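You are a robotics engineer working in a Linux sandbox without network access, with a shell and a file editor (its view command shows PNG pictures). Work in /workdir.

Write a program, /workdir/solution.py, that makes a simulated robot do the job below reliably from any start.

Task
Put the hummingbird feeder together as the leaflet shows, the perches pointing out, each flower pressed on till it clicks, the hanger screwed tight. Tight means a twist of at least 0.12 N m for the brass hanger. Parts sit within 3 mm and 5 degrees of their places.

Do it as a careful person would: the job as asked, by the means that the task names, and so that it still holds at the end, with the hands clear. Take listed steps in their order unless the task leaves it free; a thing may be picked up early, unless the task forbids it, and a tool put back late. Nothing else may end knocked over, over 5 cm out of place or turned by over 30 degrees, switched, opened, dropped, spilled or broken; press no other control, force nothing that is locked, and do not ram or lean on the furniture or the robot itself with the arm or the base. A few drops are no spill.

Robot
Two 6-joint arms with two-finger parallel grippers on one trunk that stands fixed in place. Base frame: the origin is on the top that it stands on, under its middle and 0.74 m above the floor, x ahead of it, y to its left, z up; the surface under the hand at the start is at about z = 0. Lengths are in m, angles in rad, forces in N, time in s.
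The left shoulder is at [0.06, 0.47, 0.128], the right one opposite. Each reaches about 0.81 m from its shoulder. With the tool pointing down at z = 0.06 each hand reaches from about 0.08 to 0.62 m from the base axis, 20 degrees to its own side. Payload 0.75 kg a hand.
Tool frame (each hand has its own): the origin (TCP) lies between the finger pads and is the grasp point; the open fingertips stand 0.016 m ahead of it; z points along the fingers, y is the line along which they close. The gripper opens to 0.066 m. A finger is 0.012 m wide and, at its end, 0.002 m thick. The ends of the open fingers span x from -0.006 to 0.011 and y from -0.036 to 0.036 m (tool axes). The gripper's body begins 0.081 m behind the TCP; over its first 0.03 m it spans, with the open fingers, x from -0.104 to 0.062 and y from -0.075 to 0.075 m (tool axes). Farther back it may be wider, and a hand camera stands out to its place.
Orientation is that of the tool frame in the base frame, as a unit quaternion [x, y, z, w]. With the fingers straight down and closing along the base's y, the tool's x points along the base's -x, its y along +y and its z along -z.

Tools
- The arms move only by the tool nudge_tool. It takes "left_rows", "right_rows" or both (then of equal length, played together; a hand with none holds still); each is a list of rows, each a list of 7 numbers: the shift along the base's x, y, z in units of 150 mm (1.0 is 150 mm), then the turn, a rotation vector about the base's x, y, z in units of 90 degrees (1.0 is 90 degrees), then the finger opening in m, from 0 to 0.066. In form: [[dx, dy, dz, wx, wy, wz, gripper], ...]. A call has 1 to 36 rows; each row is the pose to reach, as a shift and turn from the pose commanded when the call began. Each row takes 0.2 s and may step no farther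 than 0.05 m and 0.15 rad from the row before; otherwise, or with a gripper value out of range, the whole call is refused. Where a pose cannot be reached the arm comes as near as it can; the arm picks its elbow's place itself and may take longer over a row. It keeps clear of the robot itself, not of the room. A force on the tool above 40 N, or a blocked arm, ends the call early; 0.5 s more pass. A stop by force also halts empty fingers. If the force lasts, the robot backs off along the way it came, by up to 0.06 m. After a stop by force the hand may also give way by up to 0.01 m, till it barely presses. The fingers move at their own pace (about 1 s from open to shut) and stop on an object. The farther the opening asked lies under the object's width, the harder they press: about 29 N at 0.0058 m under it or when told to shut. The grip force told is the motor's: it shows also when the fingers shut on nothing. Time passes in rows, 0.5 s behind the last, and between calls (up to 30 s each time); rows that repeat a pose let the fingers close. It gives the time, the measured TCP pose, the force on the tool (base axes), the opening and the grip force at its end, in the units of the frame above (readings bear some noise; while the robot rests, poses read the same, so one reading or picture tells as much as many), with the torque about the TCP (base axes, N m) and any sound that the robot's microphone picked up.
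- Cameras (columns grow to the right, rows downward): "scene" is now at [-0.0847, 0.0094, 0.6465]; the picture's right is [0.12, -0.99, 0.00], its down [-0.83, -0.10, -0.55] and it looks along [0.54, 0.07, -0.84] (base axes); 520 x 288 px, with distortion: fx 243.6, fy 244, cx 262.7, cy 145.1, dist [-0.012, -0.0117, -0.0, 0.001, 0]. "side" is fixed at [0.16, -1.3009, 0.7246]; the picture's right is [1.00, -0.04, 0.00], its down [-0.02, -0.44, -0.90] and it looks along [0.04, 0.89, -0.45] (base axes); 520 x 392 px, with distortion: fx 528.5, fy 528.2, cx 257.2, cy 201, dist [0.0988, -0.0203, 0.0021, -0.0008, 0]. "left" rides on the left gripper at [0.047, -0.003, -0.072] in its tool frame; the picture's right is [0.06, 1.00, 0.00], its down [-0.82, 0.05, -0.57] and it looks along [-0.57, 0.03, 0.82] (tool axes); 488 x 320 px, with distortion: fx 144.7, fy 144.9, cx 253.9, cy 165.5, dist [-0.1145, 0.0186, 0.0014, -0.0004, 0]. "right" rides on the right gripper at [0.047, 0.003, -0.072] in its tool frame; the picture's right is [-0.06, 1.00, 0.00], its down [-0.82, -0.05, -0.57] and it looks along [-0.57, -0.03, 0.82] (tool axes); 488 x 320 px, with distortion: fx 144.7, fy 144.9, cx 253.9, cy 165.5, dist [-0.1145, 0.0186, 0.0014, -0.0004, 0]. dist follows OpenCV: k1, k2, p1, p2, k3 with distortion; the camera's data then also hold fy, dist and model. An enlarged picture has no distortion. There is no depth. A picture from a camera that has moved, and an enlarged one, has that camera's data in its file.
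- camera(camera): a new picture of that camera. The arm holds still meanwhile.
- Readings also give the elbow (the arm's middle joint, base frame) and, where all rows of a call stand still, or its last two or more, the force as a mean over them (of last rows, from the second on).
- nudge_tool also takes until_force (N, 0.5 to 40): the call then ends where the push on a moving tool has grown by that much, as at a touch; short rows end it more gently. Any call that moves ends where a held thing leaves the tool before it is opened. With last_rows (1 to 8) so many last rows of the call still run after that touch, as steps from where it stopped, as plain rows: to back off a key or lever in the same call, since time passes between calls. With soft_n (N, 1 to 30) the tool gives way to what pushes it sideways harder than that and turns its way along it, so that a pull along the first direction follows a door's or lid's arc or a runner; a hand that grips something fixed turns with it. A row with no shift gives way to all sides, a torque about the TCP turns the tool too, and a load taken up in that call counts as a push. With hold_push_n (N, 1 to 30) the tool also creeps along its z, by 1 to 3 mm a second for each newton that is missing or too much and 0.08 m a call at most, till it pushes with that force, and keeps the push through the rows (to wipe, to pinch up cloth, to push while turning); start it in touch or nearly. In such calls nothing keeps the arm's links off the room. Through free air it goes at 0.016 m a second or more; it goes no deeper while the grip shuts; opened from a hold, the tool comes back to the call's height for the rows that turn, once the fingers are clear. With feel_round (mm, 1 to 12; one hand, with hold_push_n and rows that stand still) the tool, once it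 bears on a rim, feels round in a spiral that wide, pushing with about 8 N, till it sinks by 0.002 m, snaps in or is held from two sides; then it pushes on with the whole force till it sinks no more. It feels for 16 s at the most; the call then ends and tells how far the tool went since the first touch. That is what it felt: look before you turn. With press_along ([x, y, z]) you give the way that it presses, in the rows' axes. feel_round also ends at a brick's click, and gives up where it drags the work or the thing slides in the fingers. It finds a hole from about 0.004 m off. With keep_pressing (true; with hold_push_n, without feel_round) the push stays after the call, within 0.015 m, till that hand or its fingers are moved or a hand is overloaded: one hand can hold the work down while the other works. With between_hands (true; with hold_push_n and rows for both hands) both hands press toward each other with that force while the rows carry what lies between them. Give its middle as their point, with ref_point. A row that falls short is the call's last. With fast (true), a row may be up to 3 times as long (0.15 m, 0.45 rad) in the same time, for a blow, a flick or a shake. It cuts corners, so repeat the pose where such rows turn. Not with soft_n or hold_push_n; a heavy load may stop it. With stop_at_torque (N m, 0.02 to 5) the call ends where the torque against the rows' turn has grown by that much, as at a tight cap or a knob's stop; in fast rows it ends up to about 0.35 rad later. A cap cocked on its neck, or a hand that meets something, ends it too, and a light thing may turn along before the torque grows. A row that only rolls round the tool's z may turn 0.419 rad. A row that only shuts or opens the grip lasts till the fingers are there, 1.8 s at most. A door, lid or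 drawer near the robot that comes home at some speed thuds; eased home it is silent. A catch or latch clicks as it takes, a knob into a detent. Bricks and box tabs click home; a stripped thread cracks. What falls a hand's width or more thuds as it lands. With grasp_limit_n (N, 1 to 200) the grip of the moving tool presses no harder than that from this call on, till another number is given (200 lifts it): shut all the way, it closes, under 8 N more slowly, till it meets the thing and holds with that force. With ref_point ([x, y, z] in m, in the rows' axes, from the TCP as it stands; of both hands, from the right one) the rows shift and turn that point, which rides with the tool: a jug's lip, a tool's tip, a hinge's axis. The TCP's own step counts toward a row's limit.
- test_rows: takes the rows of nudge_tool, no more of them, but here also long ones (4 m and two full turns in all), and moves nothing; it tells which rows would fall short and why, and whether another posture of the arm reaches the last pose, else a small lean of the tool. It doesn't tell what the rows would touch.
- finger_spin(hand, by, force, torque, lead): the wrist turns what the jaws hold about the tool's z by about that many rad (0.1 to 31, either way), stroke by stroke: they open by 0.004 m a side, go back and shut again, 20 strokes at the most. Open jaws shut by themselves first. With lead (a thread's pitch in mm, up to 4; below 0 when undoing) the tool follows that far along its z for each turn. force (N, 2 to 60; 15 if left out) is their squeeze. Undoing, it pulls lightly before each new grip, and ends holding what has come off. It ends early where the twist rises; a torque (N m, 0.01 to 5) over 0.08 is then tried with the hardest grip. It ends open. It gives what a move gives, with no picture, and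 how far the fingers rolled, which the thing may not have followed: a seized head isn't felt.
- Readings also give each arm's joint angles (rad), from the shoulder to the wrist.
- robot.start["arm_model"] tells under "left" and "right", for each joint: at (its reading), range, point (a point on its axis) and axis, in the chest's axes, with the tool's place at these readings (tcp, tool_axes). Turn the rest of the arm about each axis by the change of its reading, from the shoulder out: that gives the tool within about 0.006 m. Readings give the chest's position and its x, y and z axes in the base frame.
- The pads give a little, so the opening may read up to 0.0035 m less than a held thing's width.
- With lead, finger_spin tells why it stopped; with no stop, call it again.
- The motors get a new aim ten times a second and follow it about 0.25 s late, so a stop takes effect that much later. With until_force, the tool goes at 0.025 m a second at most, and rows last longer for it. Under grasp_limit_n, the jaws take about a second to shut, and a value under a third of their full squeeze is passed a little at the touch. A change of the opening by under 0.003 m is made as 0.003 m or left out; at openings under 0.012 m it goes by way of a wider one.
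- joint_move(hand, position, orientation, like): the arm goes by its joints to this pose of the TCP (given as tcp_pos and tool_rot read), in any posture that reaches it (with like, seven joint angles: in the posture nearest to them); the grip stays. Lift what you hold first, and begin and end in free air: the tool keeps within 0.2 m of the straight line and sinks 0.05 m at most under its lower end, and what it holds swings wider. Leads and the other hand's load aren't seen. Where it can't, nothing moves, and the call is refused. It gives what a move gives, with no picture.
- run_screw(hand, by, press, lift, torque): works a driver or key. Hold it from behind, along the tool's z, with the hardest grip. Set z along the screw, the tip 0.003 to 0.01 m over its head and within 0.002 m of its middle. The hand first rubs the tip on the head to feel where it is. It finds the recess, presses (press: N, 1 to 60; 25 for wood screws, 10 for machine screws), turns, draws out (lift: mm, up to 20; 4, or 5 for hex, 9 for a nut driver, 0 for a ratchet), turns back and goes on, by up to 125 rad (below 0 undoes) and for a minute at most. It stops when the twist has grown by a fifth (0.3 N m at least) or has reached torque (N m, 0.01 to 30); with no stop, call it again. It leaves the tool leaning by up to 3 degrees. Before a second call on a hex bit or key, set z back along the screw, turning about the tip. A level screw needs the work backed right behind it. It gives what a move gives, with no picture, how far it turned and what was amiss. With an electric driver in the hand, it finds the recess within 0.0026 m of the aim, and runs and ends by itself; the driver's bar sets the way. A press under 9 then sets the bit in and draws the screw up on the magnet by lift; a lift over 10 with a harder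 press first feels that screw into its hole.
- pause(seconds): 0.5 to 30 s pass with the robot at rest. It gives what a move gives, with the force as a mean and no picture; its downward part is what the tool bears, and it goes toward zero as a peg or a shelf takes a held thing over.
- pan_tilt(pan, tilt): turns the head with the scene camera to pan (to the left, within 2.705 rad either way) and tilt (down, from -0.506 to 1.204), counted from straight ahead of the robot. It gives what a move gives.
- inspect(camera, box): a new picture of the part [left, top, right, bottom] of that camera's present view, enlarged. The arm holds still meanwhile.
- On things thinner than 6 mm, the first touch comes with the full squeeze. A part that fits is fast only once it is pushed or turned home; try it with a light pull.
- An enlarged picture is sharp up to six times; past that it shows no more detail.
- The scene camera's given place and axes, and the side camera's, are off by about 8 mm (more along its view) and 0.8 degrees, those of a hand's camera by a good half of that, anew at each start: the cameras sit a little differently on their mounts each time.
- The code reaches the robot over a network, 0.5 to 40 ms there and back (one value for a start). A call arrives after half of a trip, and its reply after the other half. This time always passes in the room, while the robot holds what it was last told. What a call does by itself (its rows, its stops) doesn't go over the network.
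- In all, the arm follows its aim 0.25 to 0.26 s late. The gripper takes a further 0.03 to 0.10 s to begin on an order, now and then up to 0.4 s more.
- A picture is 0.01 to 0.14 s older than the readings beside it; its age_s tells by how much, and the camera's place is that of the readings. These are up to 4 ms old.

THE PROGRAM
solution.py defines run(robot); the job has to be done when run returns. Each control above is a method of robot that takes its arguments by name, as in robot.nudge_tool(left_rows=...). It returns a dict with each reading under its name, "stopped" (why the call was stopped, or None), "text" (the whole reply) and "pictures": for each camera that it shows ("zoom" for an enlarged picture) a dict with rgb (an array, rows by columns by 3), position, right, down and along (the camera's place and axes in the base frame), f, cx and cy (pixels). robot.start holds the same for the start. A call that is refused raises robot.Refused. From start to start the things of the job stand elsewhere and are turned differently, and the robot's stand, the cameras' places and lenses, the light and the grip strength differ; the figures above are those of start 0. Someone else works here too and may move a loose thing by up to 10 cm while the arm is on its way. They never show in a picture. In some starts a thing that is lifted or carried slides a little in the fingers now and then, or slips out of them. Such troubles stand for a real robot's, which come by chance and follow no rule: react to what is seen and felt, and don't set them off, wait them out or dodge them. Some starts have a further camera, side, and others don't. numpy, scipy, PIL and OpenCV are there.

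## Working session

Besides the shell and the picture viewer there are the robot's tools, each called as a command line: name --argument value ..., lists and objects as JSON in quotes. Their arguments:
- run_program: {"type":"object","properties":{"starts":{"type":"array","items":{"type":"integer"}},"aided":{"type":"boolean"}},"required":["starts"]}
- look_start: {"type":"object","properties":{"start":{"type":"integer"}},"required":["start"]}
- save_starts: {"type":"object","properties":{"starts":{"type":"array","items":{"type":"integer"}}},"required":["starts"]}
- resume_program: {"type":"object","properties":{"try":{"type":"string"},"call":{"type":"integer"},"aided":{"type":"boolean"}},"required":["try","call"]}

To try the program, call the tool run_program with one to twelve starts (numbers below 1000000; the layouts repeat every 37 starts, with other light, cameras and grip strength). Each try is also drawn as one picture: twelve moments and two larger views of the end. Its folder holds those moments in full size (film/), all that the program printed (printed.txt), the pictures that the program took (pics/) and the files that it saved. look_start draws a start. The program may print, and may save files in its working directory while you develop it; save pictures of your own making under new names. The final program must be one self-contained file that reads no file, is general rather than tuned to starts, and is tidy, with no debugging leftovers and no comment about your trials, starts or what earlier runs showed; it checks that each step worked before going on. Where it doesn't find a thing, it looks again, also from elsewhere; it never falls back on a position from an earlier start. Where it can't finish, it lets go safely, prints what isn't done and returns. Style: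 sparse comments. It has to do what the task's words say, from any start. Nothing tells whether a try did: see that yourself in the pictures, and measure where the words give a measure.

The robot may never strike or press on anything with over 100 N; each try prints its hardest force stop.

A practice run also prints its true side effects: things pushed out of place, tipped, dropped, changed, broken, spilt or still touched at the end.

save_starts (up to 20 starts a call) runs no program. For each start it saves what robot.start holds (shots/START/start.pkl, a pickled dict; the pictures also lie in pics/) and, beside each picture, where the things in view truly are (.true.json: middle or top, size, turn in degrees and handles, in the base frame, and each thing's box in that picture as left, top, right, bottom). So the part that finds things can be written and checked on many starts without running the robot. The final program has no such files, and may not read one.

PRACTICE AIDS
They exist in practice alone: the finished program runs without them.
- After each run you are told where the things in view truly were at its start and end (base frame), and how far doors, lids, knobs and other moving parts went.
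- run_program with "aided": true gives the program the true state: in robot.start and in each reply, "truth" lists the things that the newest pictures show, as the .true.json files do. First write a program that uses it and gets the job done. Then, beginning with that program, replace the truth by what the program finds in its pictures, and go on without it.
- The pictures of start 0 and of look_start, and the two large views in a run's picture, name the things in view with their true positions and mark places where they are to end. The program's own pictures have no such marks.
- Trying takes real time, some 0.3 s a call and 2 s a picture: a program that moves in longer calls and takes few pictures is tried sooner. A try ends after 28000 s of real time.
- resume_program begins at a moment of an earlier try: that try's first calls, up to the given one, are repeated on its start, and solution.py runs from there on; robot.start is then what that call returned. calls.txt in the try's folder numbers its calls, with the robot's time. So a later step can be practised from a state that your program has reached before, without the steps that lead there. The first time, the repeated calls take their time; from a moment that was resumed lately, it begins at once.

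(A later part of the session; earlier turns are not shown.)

```bash
cd /workdir && cat src/f_arm.py && cat src/e_parts.py
```

```text
DOWN = np.diag([-1.0, 1.0, -1.0])
ROW_UNITS = np.array([150] * 3 + [np.pi / 2] * 3)
STIFFNESS = np.array([200, 200, 200, 100, 100, 50])
NOTHING = np.zeros((0, 3))


class Trouble(Exception):
    """A step went wrong in a way that a fresh attempt may mend."""


def downward(p, yaw, tilt=0.0):
    """A tool pose with the camera on the side `yaw`; a tilt above 0 lowers the camera."""
    return pose(p, rot(Z * (yaw + np.pi)) @ rot(-Y * tilt) @ DOWN)


def camera_side(T):
    return bearing(T[:3, 1]) + np.pi / 2


def backed(T, by):
    return T @ pose(-Z * by)


class Arm:
    """One arm, moved in true poses: zero errors and the friction of its joints are made up for."""

    def __init__(self, robot, hand):
        self.robot, self.hand = robot, hand
        self.chain = Chain(robot.start, hand)
        self.shoulder = flat(self.chain.points[0])
        self.lens = Picture(robot.start["pictures"][hand])
        self.told_mount = inv(read_pose(robot.start, hand)) @ self.lens.place
        self.mount = self.told_mount
        self.offsets = np.zeros(6)
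        self.snaps, self.parked, self.known = 0, False, False
        self.note(robot.start)
        self.opening, self.load = min(self.gap, 66), None
        self.sag, self.play = np.array([[0, 16, 8, 0, 2, 0], [7, 9, 7, 3, 3, 3]]) * 1e-3
        self.way, self.doubt = np.zeros(6), np.tile(np.diag([6e-3, 4e-3]) ** 2, (6, 1, 1))
        self.command_present_pose()

    def note(self, reply):
        self.reply = reply
        told = np.array(reply[self.hand + "_joint angles"])[JOINTS]
        q = self.chain.refine(read_pose(reply, self.hand), told)
        self.q = told if q is None else q
        self.gap = reply[self.hand + "_finger_gap"] * 1000
        self.force = np.array(reply[self.hand + "_contact_force"])
        self.snaps += bool(re.search(r"heard:.*(snap|click)", reply["text"]))

    def command_present_pose(self):
        """Rows count from the commanded pose, so that has to be known. `aim` is that pose with the arm's sag."""
        T, self.aim = self.chain.forward(self.q), self.q + self.sag
        with contextlib.suppress(self.robot.Refused):
            self.note(self.robot.joint_move(hand=self.hand, position=(T[:3, 3] / 1000).tolist(),
                                            orientation=Rotation.from_matrix(T[:3, :3]).as_quat().tolist(),
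                                            like=self.reply[self.hand + "_joint angles"]))

    @property
    def tool(self):
        return self.chain.forward(self.q + self.offsets)

    def joints_for(self, T):
        q = self.chain.inverse(T)
        return q - self.offsets if q is not None and self.chain.allows(q - self.offsets) else None

    def strain(self, T, slack=0.0):
        """How awkward a pose is: 0 at ease, about 1 with the arm stretched or the wrist at its end."""
        q = self.joints_for(T)
        if q is None or self.chain.slack(q) < slack or abs(q[5]) > 2.97 - slack / 100:
            return np.inf
        return ramp(self.chain.slack(q), 30, 0) + ramp(abs(q[5]), 2.6, 3.0)

    def rows(self, aims):
        start, *poses = (self.chain.forward(q - self.sag) for q in (self.aim, *aims))
        return {self.hand + "_rows": [[*twist(start, T) / ROW_UNITS, self.opening / 1000] for T in poses]}

    def send(self, aims, **options):
        """Command these joint angles, one after the other. Gives the reason if the robot stopped."""
        self.parked, steps = False, [self.aim]
        for q in aims:
            steps += self.chain.steps(steps[-1], q)
        for first in range(1, len(steps), 24):
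            part = steps[first:first + 24]
            self.note(self.robot.nudge_tool(**self.rows(part), **options))
            self.aim = part[-1].copy()
            if self.reply["stopped"] or "out of reach" in self.reply["text"] or norm(self.aim - self.q) > 0.25:
                reason = self.reply["stopped"] or "it fell short"
                self.command_present_pose()
                return reason

    def follow(self, path, free=True):
        """Run through joint angles, leading each joint by its play. In free air, learn from where it ends."""
        aims, last, aim, began = [], self.q, self.aim, self.q
        for q in path:
            moves = np.abs(q - last) > 8e-4
            self.way = np.where(moves, np.sign(q - last), self.way)
            aim = np.where(moves, q + self.way * self.play, aim)
            last = np.where(moves, q, last)
            aims.append(aim)
        stopped = self.send(aims)
        if stopped:
            raise Trouble(f"the {self.hand} arm was stopped: {stopped}")
        if free and norm(self.force) < 16:
            self.learn(began)

    def learn(self, began):
        """A Kalman step for each joint: how far it sags, and how wide its play is."""
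        far = norm(self.q - began)
        for j, P in enumerate(self.doubt):
            P += np.diag([min(0.012 * far, 6e-3) + 5e-4, 3e-4]) ** 2
            h = np.array([1, self.way[j]])
            miss = self.aim[j] - self.q[j] - self.way[j] * self.play[j]
            if abs(self.q[j] - began[j]) < 1e-3 and -2 * self.play[j] < miss * self.way[j] < 0:
                continue
            gain = P @ h / (h @ P @ h + (2.5e-3 + min(0.02 * far, 4e-3)) ** 2)
            P -= np.outer(gain, h @ P)
            self.aim[j] -= gain[0] * miss
            self.sag[j] -= gain[0] * miss
            self.play[j] = np.clip(self.play[j] + gain[1] * miss, 1e-3, 0.03)

    def limber(self):
        """Rock all joints to and fro to learn their play."""
        middle = self.q
        for side in (1, -1, 1, -1, 1, -1):
            self.follow([middle + side * np.array([6, 6, -6, 6, 6, 6]) * s for s in (5e-4, 1.5e-3)])

    def line(self, goal, q0, step):
        """Joint angles along a straight line of the tool's point."""
        q1 = self.joints_for(goal)
        if q1 is None:
            raise Trouble(f"the {self.hand} arm cannot reach {goal[:3, 3].round()}")
        turns = [self.chain.forward(q0 + (q1 - q0) * s + self.offsets) for s in np.linspace(0, 1, 9)]
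        turned = 8 * max(norm(twist(A, B)[3:]) for A, B in zip(turns, turns[1:]))
        p0 = turns[0][:3, 3]
        n = int(max(norm(goal[:3, 3] - p0) / step, turned / 0.12)) + 1
        path = []
        for s in np.arange(1, n + 1) / n:
            q = q0 + (q1 - q0) * s + self.offsets
            on_line = self.chain.refine(pose(p0 + (goal[:3, 3] - p0) * s, self.chain.forward(q)[:3, :3]), q)
            path.append((q if on_line is None else on_line) - self.offsets)
        return path

    def legs(self, goals, step):
        legs = []
        for goal in goals:
            legs.append(self.line(goal, legs[-1][-1] if legs else self.q, step))
        return legs

    def glide(self, path, free=True):
        before = path[-2] if len(path) > 1 else self.q
        if norm(path[-1] - before) > 0.03:
            path = path[:-1] + [path[-1] + unit(before - path[-1]) * 0.012, path[-1]]
        self.follow(path, free)

    def move(self, *goals, step=35.0, free=True):
        self.glide(sum(self.legs(goals, step), []), free)

    def within_reach(self, T, about=None):
        """T, leant toward the middle of the arm's range and turned off the wrist's end as far as it takes."""
        about = T[:3, 3] if about is None else about
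        axis = unit(np.cross(about - self.shoulder, Z)) * np.sign(norm(flat(about) - self.shoulder) - 330)
        for lean, spin in itertools.product(range(0, 60, 5), (0, 15, -15)):
            leant = swung(swung(T, Z * spin * DEG, about), axis * lean * DEG, about)
            if self.joints_for(leant) is not None:
                return leant
        return T

    def miss(self, goal):
        return goal[:3, 3] - self.tool[:3, 3]

    def settle(self, goal, within=0.5, tries=4):
        for _ in range(tries):
            if norm(self.miss(goal) * [1, 1, 0.5]) < within or norm(self.force) > 22:
                break
            self.move(goal)

    def press(self, force):
        """Bear straight down: each joint's aim is set off by its share of the force."""
        lead = self.chain.jacobian(self.q + self.offsets)[1][2] / 1000 * -force / STIFFNESS
        self.follow([self.q + lead * share for share in (0.7, 1, 1)], free=False)

    def feel(self):
        """Feel round for the opening under the load, and sink into it."""
        self.note(self.robot.nudge_tool(**self.rows([self.aim] * 4), hold_push_n=5, feel_round=4, press_along=[0, 0, -1]))
        self.command_present_pose()

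    def roll(self, to, push):
        """Turn the wrist while bearing down and giving way sideways. Gives the torque against a clockwise turn."""
        aim = self.aim + 0.5 * (self.force - push * Z) @ self.chain.jacobian(self.q + self.offsets)[1][:3] / 1000 / STIFFNESS
        aim[5] = to
        stopped = self.send([aim], stop_at_torque=0.25)
        if stopped and "torque" not in stopped:
            raise Trouble(f"the {self.hand} arm was stopped: {stopped}")
        return np.inf if stopped else self.reply[self.hand + "_torque"][2]

    def grip(self, force):
        self.opening = 0
        self.send([self.aim], grasp_limit_n=force)

    def lowest(self, T):
        low = apply(T, corners(round(self.gap)))[:, 2].min()
        return min(low, self.load.kind.lowest(T @ self.load.H)) if self.load else low

    def room(self, T, points):
        """How far the hand and its load stay from these points."""
        P = apply(inv(T), points)
        room = gripper(round(max(self.gap, self.opening))).distance(P)
        return min(room, self.load.kind.bounds.distance(apply(inv(self.load.H), P))) if self.load else room

    def clearance(self, T, gap):
        """Roughly how far the hand stays from the room that the robot keeps free round the arm's foot and the post."""
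        balls = np.array([(0, side * y, z, r) for side in (-1, 1)
                          for y, z, r in ((gap / 2 + 5, -20, 26), (gap / 2 + 2, -67, 46), (57, -91, 37))]
                         + [(57, 0, -90, 25), (-90, 0, -118, 32), (0, 0, -155, 35), (0, 0, -210, 35)])
        P = apply(T, balls[:, :3])
        body = ((self.shoulder, 30, 109), (self.shoulder, 124, 46), (0, 30, 46), (0, 600, 14))
        return min((np.hypot(norm(flat(P) - foot), np.maximum(P[:, 2] - top, 0)) - radius - balls[:, 3]).min()
                   for foot, top, radius in body)

    def hindered(self, path):
        """The numbers of those joint angles at which the arm would meet the robot's body."""
        if all(self.clearance(self.chain.forward(q + self.offsets), self.opening) > 35 for q in path):
            return []
        if abs(self.gap - self.opening) > 3 and not self.load:
            self.send([self.aim])
        picked = np.unique(np.linspace(0, len(path) - 1, 24).round().astype(int))
        text = self.robot.test_rows(**self.rows([path[k] for k in picked]))["text"]
        short = re.search(r"fall short: rows? ([\d, ]+)", text)
        return [picked[int(k) - 1] for k in re.findall(r"\d+", short[1])] if short else []

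    def admits(self, *poses, spare=7):
        """Whether the arm can take these poses in turn, and the last one with some way to spare."""
        p = flat(poses[-1][:3, 3])
        body = min((self.shoulder, 0 * p), key=lambda centre: norm(centre - p))
        qs = [self.joints_for(T) for T in (*poses, pose(spare * unit(body - p) - 2 * Z) @ poses[-1])]
        if any(q is None for q in qs) or any(self.clearance(T, self.opening) < -4 for T in poses):
            return False
        return all(k < 3 for k in self.hindered(list(np.linspace(self.q, qs[0], 5)[1:-1]) + qs))

    def routes(self, goal):
        """Ways to a pose at rising heights: straight, round the post, and round the arm's own foot."""
        for height in (52, 80, 110, 140, 180):
            ends = [self.within_reach(raised(T, max(0, height - self.lowest(T)))) for T in (self.tool, goal)]
            yield ends
            if min(T[0, 3] for T in ends) < 260:
                out = [self.within_reach(pose(X * max(0, 260 - T[0, 3])) @ T) for T in ends]
                yield [ends[0], *out, ends[1]]
                spokes = [flat(T[:3, 3]) - self.shoulder for T in ends]
                out = [self.within_reach(pose(unit(v) * max(0, 290 - norm(v))) @ T) for T, v in zip(ends, spokes)]
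                swing = Z * wrap(bearing(spokes[1]) - bearing(spokes[0]))
                yield [ends[0], *(swung(out[0], swing * k / 3, self.shoulder) for k in range(3)), out[1], ends[1]]

    def travel(self, goal, tall=NOTHING):
        """Up, across and down, by the lowest route that passes the points of the tall things."""
        fallback, least = None, min(8, *(self.clearance(T, self.opening) - 2 for T in (self.tool, goal)))
        for stops in self.routes(goal):
            try:
                legs = self.legs(stops + [goal], 40)
            except Trouble:
                continue
            across = np.array(sum(legs[1:-1], legs[0][-1:]))
            poses = [self.chain.forward(q + self.offsets) for q in (*across, *(across[1:] + across[:-1]) / 2)]
            if all(self.chain.allows(q, passing=True) for q in across[1:-1]) and all(
                    self.lowest(T) > 44 and self.room(T, tall) > 11 and self.clearance(T, self.opening) > least
                    for T in poses):
                fallback = sum(legs, [])
                if not self.hindered(fallback):
                    break
        if fallback is None:
            raise Trouble(f"the {self.hand} arm finds no way to {goal[:3, 3].round()}")
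        self.glide(fallback)

    def park(self, tall=NOTHING):
        if not self.parked:
            self.travel(downward([270, 560 * np.sign(self.shoulder[1]), 200], np.pi), tall)
            self.parked = True

    def view(self, pic, T):
        """The picture as taken from the tool pose T."""
        pic.tool, pic.place, pic.hidden = T, T @ self.mount, [(fingers(round(self.gap)), T)]
        return pic

    def picture(self, P):
        """An enlarged picture of the hand's camera that takes in these points."""
        uv = self.lens.project(apply(inv(self.tool @ self.mount), P))
        pic = enlarged(self.robot, self.hand, self.lens, uv)
        q = self.chain.refine(pic.place @ inv(self.told_mount), self.q)
        pic.q = self.q if q is None else q
        return self.view(pic, self.chain.forward(pic.q + self.offsets))

    def facing(self, point, distance, yaw, tilt=0.0, lean=15 * DEG):
        """The tool pose from which the camera sees a point `lean` off the fingers' direction."""
        T = downward((0, 0, 0), yaw, tilt)
        seen = self.mount[:3, 3] + distance * np.array([-np.sin(lean), 0, np.cos(lean)])
        return self.within_reach(pose(point - apply(T, seen)) @ T, point)
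QUARTERS = [turn(Z * k * np.pi / 2) for k in range(4)]
TIPS = np.array([2.5, 0, 15.3])
ROD_TOP = 94


class Hold:
    """A way to grip a part: the point between the jaws, the width there and how far the tips reach past it.

    `sides` gives a penalty for each direction, in the part's axes, in which the camera may stand.
    `pads` is where the point is to be in the tool's axes."""

    def __init__(self, point, width, depth, sides=None, x=TIPS[0]):
        self.point, self.width, self.depth, self.sides = np.array(point, float), width, depth, sides or {0: 0}
        self.pads, self.opening = np.array([x, 0, TIPS[2] - depth]), min(66, round(width + 12))


class Kind:
    """A sort of part.

    Its seats are poses in the basin's axes, and it fits them in `spins` ways. Lowered onto one, it can first
    catch at the height `entry`, and is out of everything's way at `clear`. `mark` is the middle of its bulk."""

    def __init__(self, name, model, mark, holds, seats=(), spins=24, entry=0.0, clear=45.0, squeeze=200):
        self.name, self.model, self.mark, self.holds = name, model, np.array(mark, float), holds
        self.seats, self.spins, self.entry, self.clear, self.squeeze = seats, spins, entry, clear, squeeze
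        self.colour, self.points = dict(dim="slate", gilt="brass").get(model.colours[0], model.colours[0]), model.points()
        self.radius = norm(self.points - self.mark).max()
        self.bounds = Model(None, [Tube(norm(flat(self.points)).max(), 0, self.points[:, 2].max())])
        self.wide = self.bounds.shapes[0].outer > 60

    def lowest(self, W):
        return apply(W, self.points)[:, 2].min()


def basin_shapes():
    shapes = [Tube(70, 29, 30, 67, drawn="tT"), Tube(69.8, 1.7, 29, 65, drawn="b"), Tube(65, 1, 3, drawn=""),
              Tube(8, 3, 54, drawn="s")]
    for T in QUARTERS:
        at = apply(T, [46, 0, 0])
        shapes += [box((66, 92), (-9.05, 9.05), (0.55, 7.5), T), box((79.1, 86.9), (-3.9, 3.9), (7.5, 21.7), T),
                   Tube(8.1, 3, 43.6, at=at, drawn="s"), Tube(5.45, 30, 45.6, at=at, drawn="t")]
    return shapes


def perch_shapes():
    return [box((-7.35, 7.35), (-7.35, 7.35), (0, 16)), box((-4.45, 4.45), (-4.45, 4.45), (15.99, 16.01), solid=False),
            box((6.35, 31), (-2.9, 2.9), (0.8, 5.4)), Tube(2.8, -24, 24, at=(31, 0, 3), R=rot(X * np.pi / 2))]


def cover_shapes():
    holes = [Tube(8.2, 0, 9.5, at=apply(T, [46, 0, 0]), solid=False, drawn="t") for T in QUARTERS]
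    return [Tube(74.2, 0, 9.5, drawn="tb"), Tube(16, 9.5, 34, 8.4, drawn="tTs")] + holes


def flower_shapes():
    petals = [Tube(8.85, 20, 22.4, at=9.1 * heading(k * 72 * DEG), drawn="tb") for k in range(5)]
    return [Tube(11.4, 0, 20, 9.1, drawn="bsB"), Tube(4.5, 20, 22.41, drawn="t", solid=False),
            Tube(8, 20, 22.3, drawn="")] + petals


def hanger_shapes():
    shapes = [Tube(12, 0, 16), Tube(2.3, 16, 50, drawn="s")]
    for k in range(16):
        out = np.array([np.cos(k * np.pi / 8), 0, np.sin(k * np.pi / 8)])
        shapes.append(Tube(2.3, -2.75, 2.75, at=out * 12.6 + Z * 62.6, R=frame(np.cross(out, Y), Y), drawn="s"))
    return shapes


def around(radius, z):
    return [T @ pose([radius, 0, z]) for T in QUARTERS]


BASIN = Kind("basin", Model("white", basin_shapes()).plus(Model("brass", [Tube(2.5, 54, ROD_TOP, drawn="ts")])),
             (0, 0, 20), [Hold((0, 0, 45), 16, 7), Hold((0, 0, 73), 5, 7, {0: 2})])
PERCH = Kind("perch", Model("red", perch_shapes()), (2, 0, 9),
             [Hold((0, 0, 10.5), 14.7, 4.3, {180: 0, 0: 0.8, 90: 1, 270: 1}),
              Hold((0, 0, 13.5), 14.7, 2.5, {180: 1, 0: 1.8, 90: 2, 270: 2}),
              Hold((19, 0, 3.5), 5.8, 2.5, {180: 2, 0: 2.5})],
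             around(83, 7.5), spins=1, entry=14.2)
GASKET = Kind("gasket", Model("teal", [Tube(70, 8.2, 10.5, 62.7, drawn="tbT"), Tube(65, 0, 8.2, 62.7, drawn="bB")]),
              (0, 0, 6), [Hold((0, 66.35, 9), 7.3, 3, {0: 0, 180: 0})], [pose(Z * 21.8)],
              entry=9.5, clear=86, squeeze=13)
COVER = Kind("cover", Model("red", cover_shapes()), (0, 0, 10), [Hold((0, 0, 22), 32, 8)],
             [pose(Z * 27)], spins=4, entry=24.3, clear=80)
GUARD = Kind("bee guard", Model("dim", [Tube(4.2, 1.5, 15.3, drawn="s"), Tube(3, 0, 2, drawn="b"),
                                        Tube(7.45, 15.3, 23.4), Tube(5.5, 20, 24.8, drawn="t")]),
             (0, 0, 17), [Hold((0, 0, 19.8), 14.9, 3.3), Hold((0, 0, 7), 8.4, 3, {0: 0.5})], around(46, 29.6), entry=16)
FLOWER = Kind("flower", Model("yellow", flower_shapes()), (0, 0, 16),
              [Hold((0, 0, 21.2), 35.4, 5), Hold((0, 0, 7), 22.8, 4, {0: 1})], around(46, 36.8), entry=18.3)
MOAT = Kind("ant moat", Model("green", [Tube(25, 20, 21, 21.8, drawn="tT"), Tube(22, 0, 20, 21, drawn="b"),
                                        Tube(21.8, 0, 3, 3.5, drawn=""), Tube(8, 3, 25, 3.5, drawn="tTs")]),
            (0, 0, 14), [Hold((0, 0, 20), 16, 5), Hold((0, 0, 20.5), 50, 5, {0: 1.5})], [pose(Z * 60.8)],
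            entry=33.2, clear=56, squeeze=16)
HANGER = Kind("hanger", Model("gilt", hanger_shapes()), (0, 0, 9), [Hold((0, 0, 9.5), 24, 4.5, x=1)],
              [pose(Z * 90)], entry=5, clear=31)
STEPS = [PERCH, GASKET, COVER, GUARD, FLOWER, MOAT, HANGER]


@functools.lru_cache(None)
def fingers(gap):
    tip = [(x, y, TIPS[2]) for y in (0, 1.5) for x in (8, -2)]
    waist = [(x, y, -25) for y in (4, 20) for x in (15.8, -16.6)]
    knee = [(x, y, z) for y in (4.5, 23) for x, z in ((23, -40), (30, -50), (26, -60), (-25, -55))]
    shapes = []
    for side in (-1, 1):
        for corners, lines in ((tip + waist, [(0, 1), (0, 2), (0, 4), (2, 6), (1, 5)]), (waist + knee, [])):
            shapes.append(Block([(x, side * (gap / 2 + y), z) for x, y, z in corners], lines=lines))
    return Model("dark", shapes)


@functools.lru_cache(None)
def gripper(gap):
    """The fingers with the rail, the camera, the motor and the wrist."""
    def slab(profile, half):
        return Block([(x, y, z) for x, z in profile for y in (-half, half)])

    return fingers(gap).plus(Model("dark", [
        box((-20, 20), (-75, 75), (-95, -73)), slab([(35, -66), (57, -70), (65, -82), (44, -135), (0, -95)], 22),
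        slab([(0, -81), (-95, -96), (-104, -121), (-60, -135), (0, -135)], 27), box((-35, 44), (-35, 35), (-205, -95))]))


@functools.lru_cache(None)
def corners(gap):
    return np.vstack([shape.corners for shape in gripper(gap).shapes])
```

```bash
cd /workdir && cat src/g_sight.py && cat tools/dev.py && cat scratch/full.py && cat tools/b.sh tools/build.py tools/rep.sh tools/dbg.py
```

```text
TABLE = ((20, -560), (560, 580))
CLOTH_HEIGHT = 80
# The ring in which a part's colour should show, and the one in which it should not.
BLOTS = {BASIN: (0, 64, 99, 101), COVER: (0, 68, 85, 95), GASKET: (61, 72, 42, 52), MOAT: (0, 22, 45, 55),
         FLOWER: (0, 15, 45, 55), PERCH: (0, 9, 45, 55), GUARD: (0, 7, 17, 23), HANGER: (0, 10, 45, 55)}


class TopView:
    """Pictures redrawn as if seen from straight above, at the height of the parts."""

    STEP = 1.5

    def __init__(self, pics, low, high, z=15.0):
        self.low = np.array(low[:2], float)
        grid = np.meshgrid(*(np.arange(a, b, self.STEP) for a, b in zip(low[:2], high[:2])), indexing="ij")
        self.P = np.stack([*grid, np.full(grid[0].shape, z)], -1)
        self.smooth, self.tints = np.full(self.P.shape, (115, 130, 120), np.float32), {}
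        P = self.P.reshape(-1, 3)
        for pic in pics:
            uv = pic.pixels(P)
            seen = pic.shows(uv, 1)
            seen[seen] = np.isinf(pic.depth(P[seen], pic.hidden, 3.5))
            seen = seen.reshape(grid[0].shape)
            self.smooth[seen] = sample(pic.smooth, uv.reshape(*seen.shape, 2))[seen]

    def pixels(self, P):
        return ((P[..., :2] - self.low) / self.STEP)[..., ::-1]

    def ring(self, inner, outer):
        s = np.arange(-int(outer / self.STEP), int(outer / self.STEP) + 1) * self.STEP
        r = np.hypot(*np.meshgrid(s, s))
        return ((r >= inner) & (r <= outer)).astype(np.uint8)

    def mean(self, image, inner, outer):
        ring = self.ring(inner, outer)
        return cv2.filter2D(image, -1, ring / ring.sum(), borderType=cv2.BORDER_REPLICATE)

    def heights(self):
        things = cv2.morphologyEx(ramp(clutter(self), 0.3, 0.7), cv2.MORPH_OPEN, self.ring(0, 2))
        low = cv2.dilate(np.maximum(10 * tint(self, "wood"), 36 * things), self.ring(0, 14))
        return np.maximum(low, cv2.dilate(CLOTH_HEIGHT * self.cloth, self.ring(0, 24)))

    def cloth(self):
        return cv2.morphologyEx((tint(self, "blue") > 0.5).astype(np.uint8), cv2.MORPH_OPEN, self.ring(0, 12))

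    def distances(self, taken):
        return np.minimum(cv2.distanceTransform((~taken).astype(np.uint8), cv2.DIST_L2, 5), 1e3) * self.STEP

    def spots(self, kind, count=8):
        """Where a part of this kind may be, the likeliest place first."""
        own, sizes = tint(self, kind.colour), BLOTS[kind]
        if kind is HANGER:
            own = np.maximum(own, ramp(cv2.morphologyEx(tint(self, "gilt"), cv2.MORPH_TOPHAT, self.ring(0, 20)), 0.25, 0.7))
        if sizes[1] < 30:
            large = self.distances(own < 0.4) > sizes[1] + 13
            own = own * (self.distances(large) > sizes[1] + 22)
        if kind is PERCH:
            own = cv2.morphologyEx(own, cv2.MORPH_CLOSE, self.ring(0, 6))
        outside = cv2.dilate(self.mean(own, 0, 5), self.ring(*sizes[2:])) if kind is BASIN else self.mean(own, *sizes[2:])
        leaflet = (self.P[..., 0] > 500 - sizes[1]) & (np.abs(self.P[..., 1] - 40) < 240)
        likely = (self.mean(own, *sizes[:2]) - outside) * ~leaflet
        if kind is HANGER:
            loop = self.mean(own, 10, 15) - self.mean(own, 0, 8.5) - self.mean(own, 19, 24)
            likely *= 0.3 + ramp(cv2.dilate(loop, self.ring(44, 62)), 0.2, 0.45)
        for body, radius in (((0, 0, 0), 65), ((45, 470, 0), 118), ((45, -470, 0), 118)):
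            likely[norm(flat(self.P) - body) < radius] = 0
        likely, found = likely * (likely >= cv2.dilate(likely, self.ring(0, 10))), []
        while len(found) < count and likely.max() > 0.1:
            found.append(self.P.reshape(-1, 3)[likely.argmax()])
            likely[norm(self.P - found[-1]) < (42 if kind is PERCH else max(1.7 * sizes[1], 25))] = 0
        return found


def clutter(pic):
    return np.max([tint(pic, name) for name in ("red", "yellow", "brass", "green", "teal", "blue", "dark", "brown")], 0)


def attitudes(kind):
    """The ways a part may lie, each with a handicap for being unlikely and the degrees that it may be off."""
    def all_round(count, tip=0, spin=0, handicap=0.0, period=360, spread=12):
        R = rot(Y * tip * DEG) @ rot(Z * spin * DEG)
        return [(rot(Z * DEG * period * k / count) @ R, handicap, spread) for k in range(count)]

    if kind is PERCH:
        ways = [(0, 0, 0), (20, 0, 0.02), (-22, 0, 0.02), (20, 90, 0.02), (20, -90, 0.02), (-157, 0, 0.06),
                (50, 0, 0.08), (75, 0, 0.08), (-55, 0, 0.08), (-90, 0, 0.08), (70, 90, 0.08), (70, -90, 0.08)]
        return sum((all_round(24, *way) for way in ways), [])
    if kind is FLOWER:
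        return (all_round(5, period=72, spread=2) + all_round(5, 180, 0, 0.05, 72, 2) + all_round(20, 77, 0, 0.02)
                + all_round(20, 72, 36, 0.02) + all_round(12, 25, 0, 0.08) + all_round(12, 50, 0, 0.06)
                + all_round(12, 105, 0, 0.06))
    if kind is GUARD:
        return (all_round(1, spread=2) + all_round(1, 180, 0, 0.05, spread=2) + all_round(20, 78, 0, 0.03)
                + all_round(12, 35, 0, 0.12) + all_round(12, 112, 0, 0.1))
    if kind is HANGER:
        return sum((all_round(36, 98, spin) for spin in (0, 45, 90, 135)), all_round(8, period=180, spread=2))
    if kind is MOAT:
        return all_round(1, spread=4) + all_round(6, 168, 0, 0.08) + all_round(16, 82, 0, 0.08) + all_round(8, 25, 0, 0.06)
    over = all_round(1, 180, 0, 0.05, spread=5) + all_round(8, 158, 0, 0.08) if kind is GASKET else []
    return all_round(1, spread=5) + all_round(8, 22, 0, 0.06) + over


def presence(pic, kind, W):
    """How much of a part's colour shows where it should. A part that is out of sight counts as there."""
    P = apply(W, kind.points[::1 + len(kind.points) // 400])
    seen = (pic.depth(P, [(kind.model, W)], -0.8) < pic.depth(P, pic.hidden, 1.5)) & pic.shows(pic.pixels(P), 2)
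    return sample(tint(pic, kind.colour), pic.pixels(P[seen])[None]).mean() if seen.mean() > 0.15 else 1.0


def overlap(pic, kind, W):
    """How well a part's shape and the patch of its colour cover each other."""
    s = np.linspace(-1, 1, 41) * (kind.radius + 3)
    P = apply(W, kind.mark) + np.stack(np.meshgrid(s, s), -1).reshape(-1, 2) @ pic.place[:3, :2].T
    inside, own = np.isfinite(pic.depth(P, [(kind.model, W)], 0)), sample(tint(pic, kind.colour), pic.pixels(P)[None])[0]
    clear = pic.clear(P)
    return (own * inside) @ clear / max(1, np.maximum(own, inside) @ clear)


def by_holes(pic, W):
    """The cover's pose, turned so that its holes lie where it is least red."""
    holes = np.array([46 * heading(k * np.pi / 2) + 4 * heading(j * np.pi / 3) + 9.5 * Z for k in range(4) for j in range(6)])
    turned = [W @ turn(Z * a * DEG) for a in range(-44, 46, 2)]
    return min(turned, key=lambda V: sample(pic.smooth[..., 0] - pic.smooth[..., 1], pic.pixels(apply(V, holes))[None]).sum())


def worth(fit):
    return fit.score + 0.4 * fit.inner


def polish(pics, kind, W, prior, reach=3.0):
    swell = 200 / kind.radius ** 2 if len(pics) > 1 else 0.01
    fit = Fit(pics, kind.model, W, np.clip(reach * pics[0].scale(W[:3, 3]), 6, 18), prior, swell=swell)
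    if kind is COVER:
        W = fit.W = by_holes(pics[0], fit.W)
    fit = Fit(pics, kind.model, fit.W, 6, prior, W, swell)
    if kind is GUARD:
        # In shade its edges are faint, and those of a shadow as strong.
        fit.score += min(np.mean([overlap(pic, kind, fit.W) for pic in pics]), 0.5) - 0.27
    return fit


def guesses(pic, kind, at, floors):
    """Poses that a part whose bulk shows at a point may have, each with its prior and handicap."""
    trials, uv = [], pic.pixels(at)
    marks = [kind.mark] + {PERCH: [29 * X + 3 * Z], HANGER: [54 * Z]}.get(kind, [])
    for floor, mark, (R, handicap, spread) in itertools.product(floors, marks, attitudes(kind)):
        height = (R @ mark)[2] - kind.lowest(pose(R=R)) + floor
        W, score = slide(pic, kind.model, pose(pic.ground(uv, height)[0] - R @ mark, R), 11 * pic.scale(at))
        score += overlap(pic, kind, W) if kind is GUARD else 0
        trials.append((score - handicap + 0.15 * (spread < 6), handicap, spread, W))
    found, tried = [], []
    for score, handicap, spread, W in sorted(trials, key=lambda trial: -trial[0]):
        if len(tried) == 10 or score < 0.12:
            break
        if sum(angle(W[:3, 2], V[:3, 2]) < 0.4 for V in tried) < 3:
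            tried.append(W)
            prior = trust(10, [spread, spread, 12], at=kind.mark)
            fit = polish([pic], kind, W, prior)
            if fit.score > 0.58 and fit.share > 0.4:
                found.append((worth(fit) - handicap, fit.W, prior, handicap))
    return [guess[1:] for guess in sorted(found, key=lambda guess: -guess[0])[:6]]


def triangulated(pics, kind, W):
    """W, moved along the first picture's line of sight to where the second one shows the part."""
    V = slide(pics[1], kind.model, W, 13 * pics[1].scale(W[:3, 3]))[0]
    a, b = apply(W, kind.mark), apply(V, kind.mark)
    u, v = unit(a - pics[0].place[:3, 3]), unit(b - pics[1].place[:3, 3])
    return pose(u * np.linalg.lstsq(np.column_stack([u, -v]), b - a, rcond=None)[0][0]) @ W


def identify(pics, kind, guessed):
    """The guess that suits two pictures best, fitted to both, or None."""
    fits = []
    for W, prior, handicap in guessed:
        for start in (W, triangulated(pics, kind, W)):
            fit = polish(pics, kind, start, prior)
            if fit.score > 0.66 and kind.lowest(fit.W) > -6:
                fits.append((worth(fit) - handicap, fit))
    return max(fits, key=lambda pair: pair[0])[1] if fits else None


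def follow_part(pic, kind, W):
    """A part's fit near a pose that was seen before. Only a wide part shows its height and lean in one picture."""
    height, lean = (8, 8) if kind.wide else (0.5, 1.5)
    prior = trust([10, 10, height], [lean, lean, 12], W[:3, :3].T, kind.mark)
    slid = slide(pic, kind.model, W, 7 * pic.scale(W[:3, 3]))[0]
    return max((polish([pic], kind, start, prior, 2.0) for start in (W, raised(slid, W[2, 3] - slid[2, 3]))), key=worth)


def follow_basin(pic, model, W):
    """The basin's fit, with what is on it, near a pose that was seen before."""
    def fitted(start, degrees=0):
        prior, start = trust([8, 8, 4], [0.4, 0.4, 5]), start @ turn(Z * degrees * DEG)
        rough = Fit([pic], model, start, np.clip(4 * pic.scale(W[:3, 3]), 8, 18), prior)
        return Fit([pic], model, rough.W, 5, prior, start)

    best = fitted(W)
    if best.score < 0.85:
        slid = slide(pic, model, W, 16 * pic.scale(W[:3, 3]))[0]
        best = max([best] + [fitted(slid, degrees) for degrees in (0, -6, 6)], key=worth)
    return best


def search_basin(pic, model, at, yaw):
    """The basin's fit about a point, however it is turned."""
    starts = [slide(pic, model, pose(flat(at), rot(Z * (yaw + a * DEG))), 25 * pic.scale(at)) for a in range(-40, 46, 5)]
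    starts = sorted(starts, key=lambda start: -start[1])[:3]
    return max((follow_basin(pic, model, W) for W, _ in starts), key=worth)


def fit_load(pic, load):
    """The held part's fit. The jaws leave it free only to slide along their faces and to swing about their line."""
    kind, W = load.kind, pic.tool @ load.H
    line = load.H[:3, :3].T @ Y
    loose = kind is FLOWER
    prior = trust([2, 1 if loose else 0.3, 1.5], [4 if loose else 1, 4, 1 if kind is PERCH else 10],
                  frame(Z, np.cross(line, Z)), load.point)
    reach = np.clip(2.5 * pic.scale(W[:3, 3]), 8, 20)
    best = Fit([pic], kind.model, W, reach, prior)
    if worth(best) < 1.0 and best.score < 0.92:
        moves = [(0, 0, 0, a) for a in (-12, 12, -25, 25, -42, 42)] + [(3, 0, 0, 0), (-3, 0, 0, 0), (0, 0, 3.5, 0)]
        for *shift, degrees in moves:
            start = swung(pose(pic.tool[:3, :3] @ shift) @ W, pic.tool[:3, 1] * degrees * DEG, apply(W, load.point))
            fit = Fit([pic], kind.model, Fit([pic], kind.model, start, reach, prior).W, 8, prior)
            best = fit if worth(fit) > worth(best) + 0.06 and fit.score > best.score - 0.05 else best
    return best
import pickle, time, os, glob, io, sys, traceback
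np.set_printoptions(precision=1,suppress=True,linewidth=200)
exec(open('/workdir/tools/draw.py').read())
class Spy:
    def __init__(s,robot): s.r=robot; s.start=robot.start; s.Refused=robot.Refused; s.n=0; s.t=robot.start['t']; s.last=robot.start; s.truth={}; s.tests=0
    def __getattr__(s,k):
        f=getattr(s.r,k)
        def call(**kw):
            r=f(**kw); s.n+=1
            if 't' in r: s.t=r['t']; s.last=r
            if 'truth' in r and k in('inspect','camera'): s.truth=r['truth']
            for t in (r.get('truth') or {}).get('things',[]) if isinstance(r.get('truth'),dict) else r.get('truth') or []:
                if 'hanger' in t['name'] and t['centre'][2]>0.1 and k=='inspect': log('   HANGER',t['centre'],t['foot_top_z'],t['yaw'],t['tilt'])
            if k=='test_rows': s.tests+=1; return r
            for line in r['text'].split('\n'):
                if line.strip() and 'stops so far' not in line and k not in('inspect','camera') and not re.match(r'(left|right)_(tcp|tool|contact|torque|finger|joint|elbow|mean)|t:|chest|head|picture|zoom|scene|truth|(left|right) joints allow',line): log('   >>',k,line[:400])
            return r
        return call
_print=print
def print(*a,**k):
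    _print(*a,file=open('log.txt','a'))
    if re.search('Trying|No |RESULT|Not done|Done|Giving',' '.join(map(str,a))): _print(' '.join(map(str,a))[:150],flush=True)
def log(*a): print('[%4d %5.0f]'%(SPY.n,SPY.t),*a)
class _P(pickle.Pickler):
    def persistent_id(s,o):
        if isinstance(o,Spy): return 'robot'
        if o is getattr(SPY,'Refused',0): return 'Refused'
        if isinstance(o,Kind): return [k for k,v in globals().items() if v is o][0]
        if isinstance(o,type) and o.__name__ in globals() and globals()[o.__name__] is o and o.__module__==Spy.__module__: return o.__name__
class _U(pickle.Unpickler):
    def persistent_load(s,k): return SPY if k=='robot' else SPY.Refused if k=='Refused' else globals()[k]
def dump(name,*things):
    os.makedirs('dbg',exist_ok=True); _P(open('dbg/'+name+'.pkl','wb')).dump(things)
def checkpoint(state,name):
    os.makedirs('/workdir/scratch/ck',exist_ok=True)
    r=SPY.pause(seconds=0.5)
    _P(open('/workdir/scratch/ck/%.1f_%s.pkl'%(SPY.t,'_'.join(map(str,r['left_tcp_pos']))),'wb')).dump((state,name,SPY.n))
    log('CHECKPOINT',name,'call',SPY.n,'t',SPY.t)
def restore():
    if SPY.start['t']==0: return None,None
    key=np.r_[SPY.t/100,SPY.start['left_tcp_pos']]
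    def far(f):
        v=np.array(list(map(float,os.path.basename(f)[:-4].split('_')))); v[0]/=100
        return np.linalg.norm(v-key)
    f=min(glob.glob('/workdir/scratch/ck/*.pkl'),key=far); print('restore',f,far(f))
    state,name,SPY.n=_U(open(f,'rb')).load()
    for k,v in dict(asides=0,searches=0,doubts=[],cloth=NOTHING).items(): state.__dict__.setdefault(k,v)
    for arm in state.arms: arm.note(SPY.start); arm.command_present_pose()
    return state,name
NSHOW=[0]
def show(pic,tag,*fits):
    os.makedirs('dbg',exist_ok=True); im=pic.rgb.copy()
    for model,W in fits:
        try: draw(pic,model,W,1,im)
        except Exception: pass
    NSHOW[0]+=1; Image.fromarray(im).save('dbg/%03d_%s.jpg'%(NSHOW[0],tag.replace(' ','')),quality=92); return '#%d'%NSHOW[0]
def keep(tag,*things):
    things=list(things)
    for k,p in enumerate(things):
        if isinstance(p,Picture): p=things[k]=copy.copy(p); p.smooth=None; p.tints={}
    dump('%03d_%s'%(NSHOW[0],tag.replace(' ','')),*things)
def fmt(W): return '%s tilt %.0f@%.0f yaw %.0f'%(W[:3,3],angle(W[:3,2],Z)/DEG,bearing(W[:,2])/DEG,bearing(W[:,0])/DEG)
def rel(A,B): return difference(A,B)/np.r_[1,1,1,DEG,DEG,DEG]
def ffmt(f): return 'score %.2f/%.2f share %.2f'%(f.score,f.inner,f.share)
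def after(owner,name):
    def deco(g):
        f=getattr(owner,name) if owner else globals()[name]
        def h(*a,**k):
            t=time.process_time(); r=f(*a,**k); g(r,*a,**k)
            if time.process_time()-t>4 and not owner: log('   slow',name,'%.1f'%(time.process_time()-t))
            return r
        setattr(owner,name,h) if owner else globals().__setitem__(name,h)
    return deco
def spy(robot):
    global SPY
    SPY=Spy(robot); return SPY
def truth_near(p,name):
    T=[t for t in (SPY.truth.get('things',[]) if isinstance(SPY.truth,dict) else SPY.truth) if name in t['name']]
    return min(T,key=lambda t:norm(np.array(t['centre'])*1000-p)) if T else None
@after(None,'identify')
def _(f,pics,kind,guessed):
    t=f and truth_near(apply(f.W,kind.mark),kind.name.split()[-1])
    log('identify',kind.name,*[show(pic,'id_'+kind.name,*([(kind.model,f.W)] if f else [])) for pic in pics],*((ffmt(f),fmt(f.W)) if f else ('NONE',)),*(('TRUE',np.array(t['centre'])*1000,t['foot_top_z'],t['tilt']) if t else ())); keep('id',*pics,kind,GUESS[0],t)
GUESS=[None]
@after(None,'guesses')
def _(g,pic,kind,at,floors):
    GUESS[0]=(at,floors)
    if not g: log('no guess',kind.name,at[:2],show(pic,'no_'+kind.name)); keep('no',pic,kind,at,floors)
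@after(Arm,'send')
def _(r,arm,aims,**k):
    if r: log('   SHORT',r[:20],'wanted',np.array(aims[-1])*100,'q',arm.q*100,'slack',round(min(arm.chain.slack(q) for q in aims)))
@after(None,'follow_part')
def _(f,pic,kind,W):
    log('  follow',kind.name,show(pic,'fo_'+kind.name,(kind.model,f.W)),ffmt(f),rel(W,f.W)); keep('fo',pic,kind,W)
@after(None,'fit_load')
def _(f,pic,load):
    d=twist(load.H,inv(pic.tool)@f.W)
    log('  held',show(pic,'held_'+load.kind.name,(f.model,f.W)),ffmt(f),'hold moved',apply(inv(pic.tool)@f.W,load.point)-apply(load.H,load.point),d[3:]/DEG); keep('held',pic,load)
@after(Job,'fit_feeder')
def _(f,job,pic,at=None):
    log('  feeder',show(pic,'feeder',(f.model,f.W)),ffmt(f),fmt(f.W) if job.basin is None or at is not None else rel(job.basin,f.W)); keep('feeder',pic,job.basin,job.placed,at)
@after(None,'sight_basin')
def _(f,pic,basin,sure): show(pic,'cal',(f.model,f.W)); f.score<0.75 and log('  cal view',NSHOW,ffmt(f))
@after(None,'solve_offsets')
def _(r,arm,sights,guess): arm.dev=r[1]
@after(None,'calibrate')
def _(B,arm,guess): log('calibrated',arm.hand,arm.offsets/DEG,fmt(B),'misfits',arm.dev,'mount',rel(arm.told_mount,arm.mount))
@after(Job,'survey')
def _(r,job):
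    os.makedirs('dbg',exist_ok=True); NSHOW[0]+=1; Image.fromarray(job.top.smooth[::-1,::-1].astype(np.uint8)).save('dbg/%03d_top.jpg'%NSHOW[0],quality=92); keep('top',*job.pics,job.seen); log('survey #%d'%NSHOW[0])
@after(Job,'choose')
def _(r,job,arm,kind,fit,aims):
    g=r[0]; T=g.tool(fit.W); log('  grasp',arm.hand,getattr(r[1],'__name__','lay'),'width',g.hold.width,'pitch %.0f tilt %.0f side %.0f skew'%(angle(g.H[:3,2],-Z)/DEG,angle(T[:3,2],-Z)/DEG,camera_side(T)/DEG),rotvec(g.skew)/DEG,'tests',SPY.tests)
@after(Job,'pick')
def _(r,job,arm,grasp,W): log('  picked gap',arm.gap,'force',arm.reply[arm.hand+'_finger_force'])
@after(Job,'vantage')
def _(V,job,arm,T): log('  vantage',(V[:3,3]-T[:3,3]),'tilt %.0f side %.0f'%(angle(T[:3,2],-Z)/DEG,camera_side(T)/DEG),'at',T[:3,3])
@after(Job,'touch_down')
def _(W,job,arm,T): log('  set down',fmt(W))
@after(None,'basin_site')
def _(W,arms,top,seen,bare): log('site',fmt(seen),'->',W is not None and fmt(W))
TRACK=[None]
@after(Arm,'follow')
def _(r,arm,path,free=True):
    if TRACK[0] is not None: TRACK[1].append('%s%s'%('' if free else '!',-arm.miss(TRACK[0]))+('' if free else 'F%.0f'%arm.force[2]))
@after(Arm,'feel')
def _(r,arm): TRACK[1].append('FELT%s gap %.1f'%(-arm.miss(TRACK[0]),arm.gap))
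def tracked(name,pos):
    f=getattr(Job,name)
    def h(job,*a,**k):
        TRACK[:]=[a[pos],[]]
        try: r=f(job,*a,**k); return r
        finally: log('  '+name,' '.join(TRACK[1])); TRACK[:]=[None]
    setattr(Job,name,h)
tracked('lower',1); tracked('seat',1)
@after(Job,'press_flower')
def _(r,job,arm,goal): log('  pressed',r)
@after(Arm,'press')
def _(r,arm,force): TRACK[0] is None and log('   press',force,arm.tool[:3,3],arm.force)
def side_shot(P,r,tag,cam='side'):
    if cam in SPY.start['pictures']:
        lens=Picture(SPY.start['pictures'][cam]); pic=enlarged(SPY,cam,lens,lens.pixels(ball(np.array(P),r))); return show(pic,tag)
LIMIT=[12]
_recover=Job.recover
def recover(job):
    e=sys.exc_info()[1]
    if e is not None and not isinstance(e,Trouble): print('RESULT exception',repr(e)); print(traceback.format_exc())
    if job.troubles>LIMIT[0]: raise SystemExit('too many troubles')
    _recover(job)
Job.recover=recover
@after(Job,'confirm')
def _(r,job,kind,arm=None):
    log('  confirm',kind.name,r,'real %.0f'%(time.time()-T0)); job.troubles+=not r
    if job.troubles>LIMIT[0]: raise SystemExit('too many troubles')
T0=time.time()
def judge(job):
    uv=job.eye.pixels(apply(job.basin,[[0,0,150]]))[0]; r=SPY.inspect(camera='scene',box=[int(uv[0]-20),int(uv[1]-22),int(uv[0]+20),int(uv[1])])
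    r=SPY.camera(camera='scene'); T=r.get('truth')
    if not T: return
    T=T['things'] if isinstance(T,dict) else T
    b=[t for t in T if 'nectar' in t['name']][0]
    for t in T:
        d=(np.array(t['centre'])-b['centre'])*1000
        if norm(flat(d))<130: log('TRUTH',t['name'],'r %.1f at %.1f z %.0f'%(norm(flat(d)),wrap(bearing(d)-(b['yaw']+45)*DEG,np.pi/2)/DEG,t['centre'][2]*1000),t['foot_top_z'],'yaw',wrap(t['yaw']-b['yaw']-45,90),'tilt',t['tilt'])

ROLLS=[]
@after(Arm,'roll')
def _(r,arm,to,push): ROLLS.append('%.0f/%.0f'%(r*100,arm.force[2])); print('roll %.2f tq'%to,np.array(arm.reply[arm.hand+'_torque'])*100,'F',arm.force,'tips',apply(arm.tool,[0,0,TIPS[2]]),'gap %.1f'%arm.gap,file=open('roll.txt','a')) if 0 else _print('roll %.2f tq'%to,np.array(arm.reply[arm.hand+'_torque'])*100,'F',arm.force,'tips',apply(arm.tool,[0,0,TIPS[2]]),'gap %.1f'%arm.gap,file=open('roll.txt','a'))
@after(Job,'unhand')
def _(r,job,arm,opening):
    if abs(arm.gap-arm.opening)>1.2: log('  GAP',arm.gap,arm.opening)
    if ROLLS: log('  stroke',' '.join(ROLLS),'tips',apply(inv(job.basin),apply(arm.tool,[0,0,TIPS[2]]))); ROLLS.clear()
_fit=Job.fit_one
def fit_one(job):
    k=job.missing()[0]; _fit(job)
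    if not job.free_seats(k): job.use(None); checkpoint(job,k.name)
Job.fit_one=fit_one
def run(robot):
    robot=spy(robot); job,name=restore()
    try:
        if job is None:
            job=Job(robot); job.prepare(); job.use(None); checkpoint(job,"prepared")
        else: job.troubles=0
        job.assemble()
        job.review(job.arms[0], PERCH)
        job.assemble()
    except job.mishaps as trouble:
        print("Giving up:", trouble); print(traceback.format_exc())
    job.finish(); judge(job); side_shot(apply(job.basin,60*Z),130,'end','scene'); print('RESULT real %.0f s'%(time.time()-T0))
cd /workdir && python3 tools/build.py src/[a-y]_*.py tools/dev.py "$@" && python3 -m py_compile solution.py && date
import sys,glob,re
def source(files):
    return '\n\n'.join(open(f).read() for f in files)
if __name__=='__main__':
    open('/workdir/solution.py','w').write(source(sys.argv[1:]))
for d in /workdir/runs/$1*; do echo "== $(basename $d)"; grep -E "Trying|No |Giving|SHORT|stopped in|FELT|is off|exception|thud|crack|stroke|HANGER|slip|left the|slid" $d/log.txt | grep -v "it sank and bears" | sed -E 's/lower .* (![^!]*FELT)/lower .. \1/' | cut -c1-${2:-230}; done
import sys,glob
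from PIL import Image, ImageDraw
run=sys.argv[1]; a,b=(int(v) for v in sys.argv[2].split('-')); cols=int(sys.argv[3]) if len(sys.argv)>3 else 4; scale=float(sys.argv[4]) if len(sys.argv)>4 else 0.8
fs=[f for f in sorted(glob.glob(f'/workdir/runs/{run}*/dbg/*.jpg')) if a<=int(f.split('/')[-1][:3])<=b and (len(sys.argv)<6 or sys.argv[5] in f)]
w,h=int(490*scale),int(322*scale)
M=Image.new('RGB',(w*cols,h*((len(fs)+cols-1)//cols))); d=ImageDraw.Draw(M)
for k,f in enumerate(fs):
    i=Image.open(f); s=min(w/i.width,h/i.height); M.paste(i.resize((int(i.width*s),int(i.height*s)),Image.LANCZOS),((k%cols)*w,(k//cols)*h)); d.text(((k%cols)*w+2,(k//cols)*h+2),f.split('/')[-1][:-4],fill=(255,0,255))
M.save('/workdir/scratch/a.png'); print(len(fs))
```

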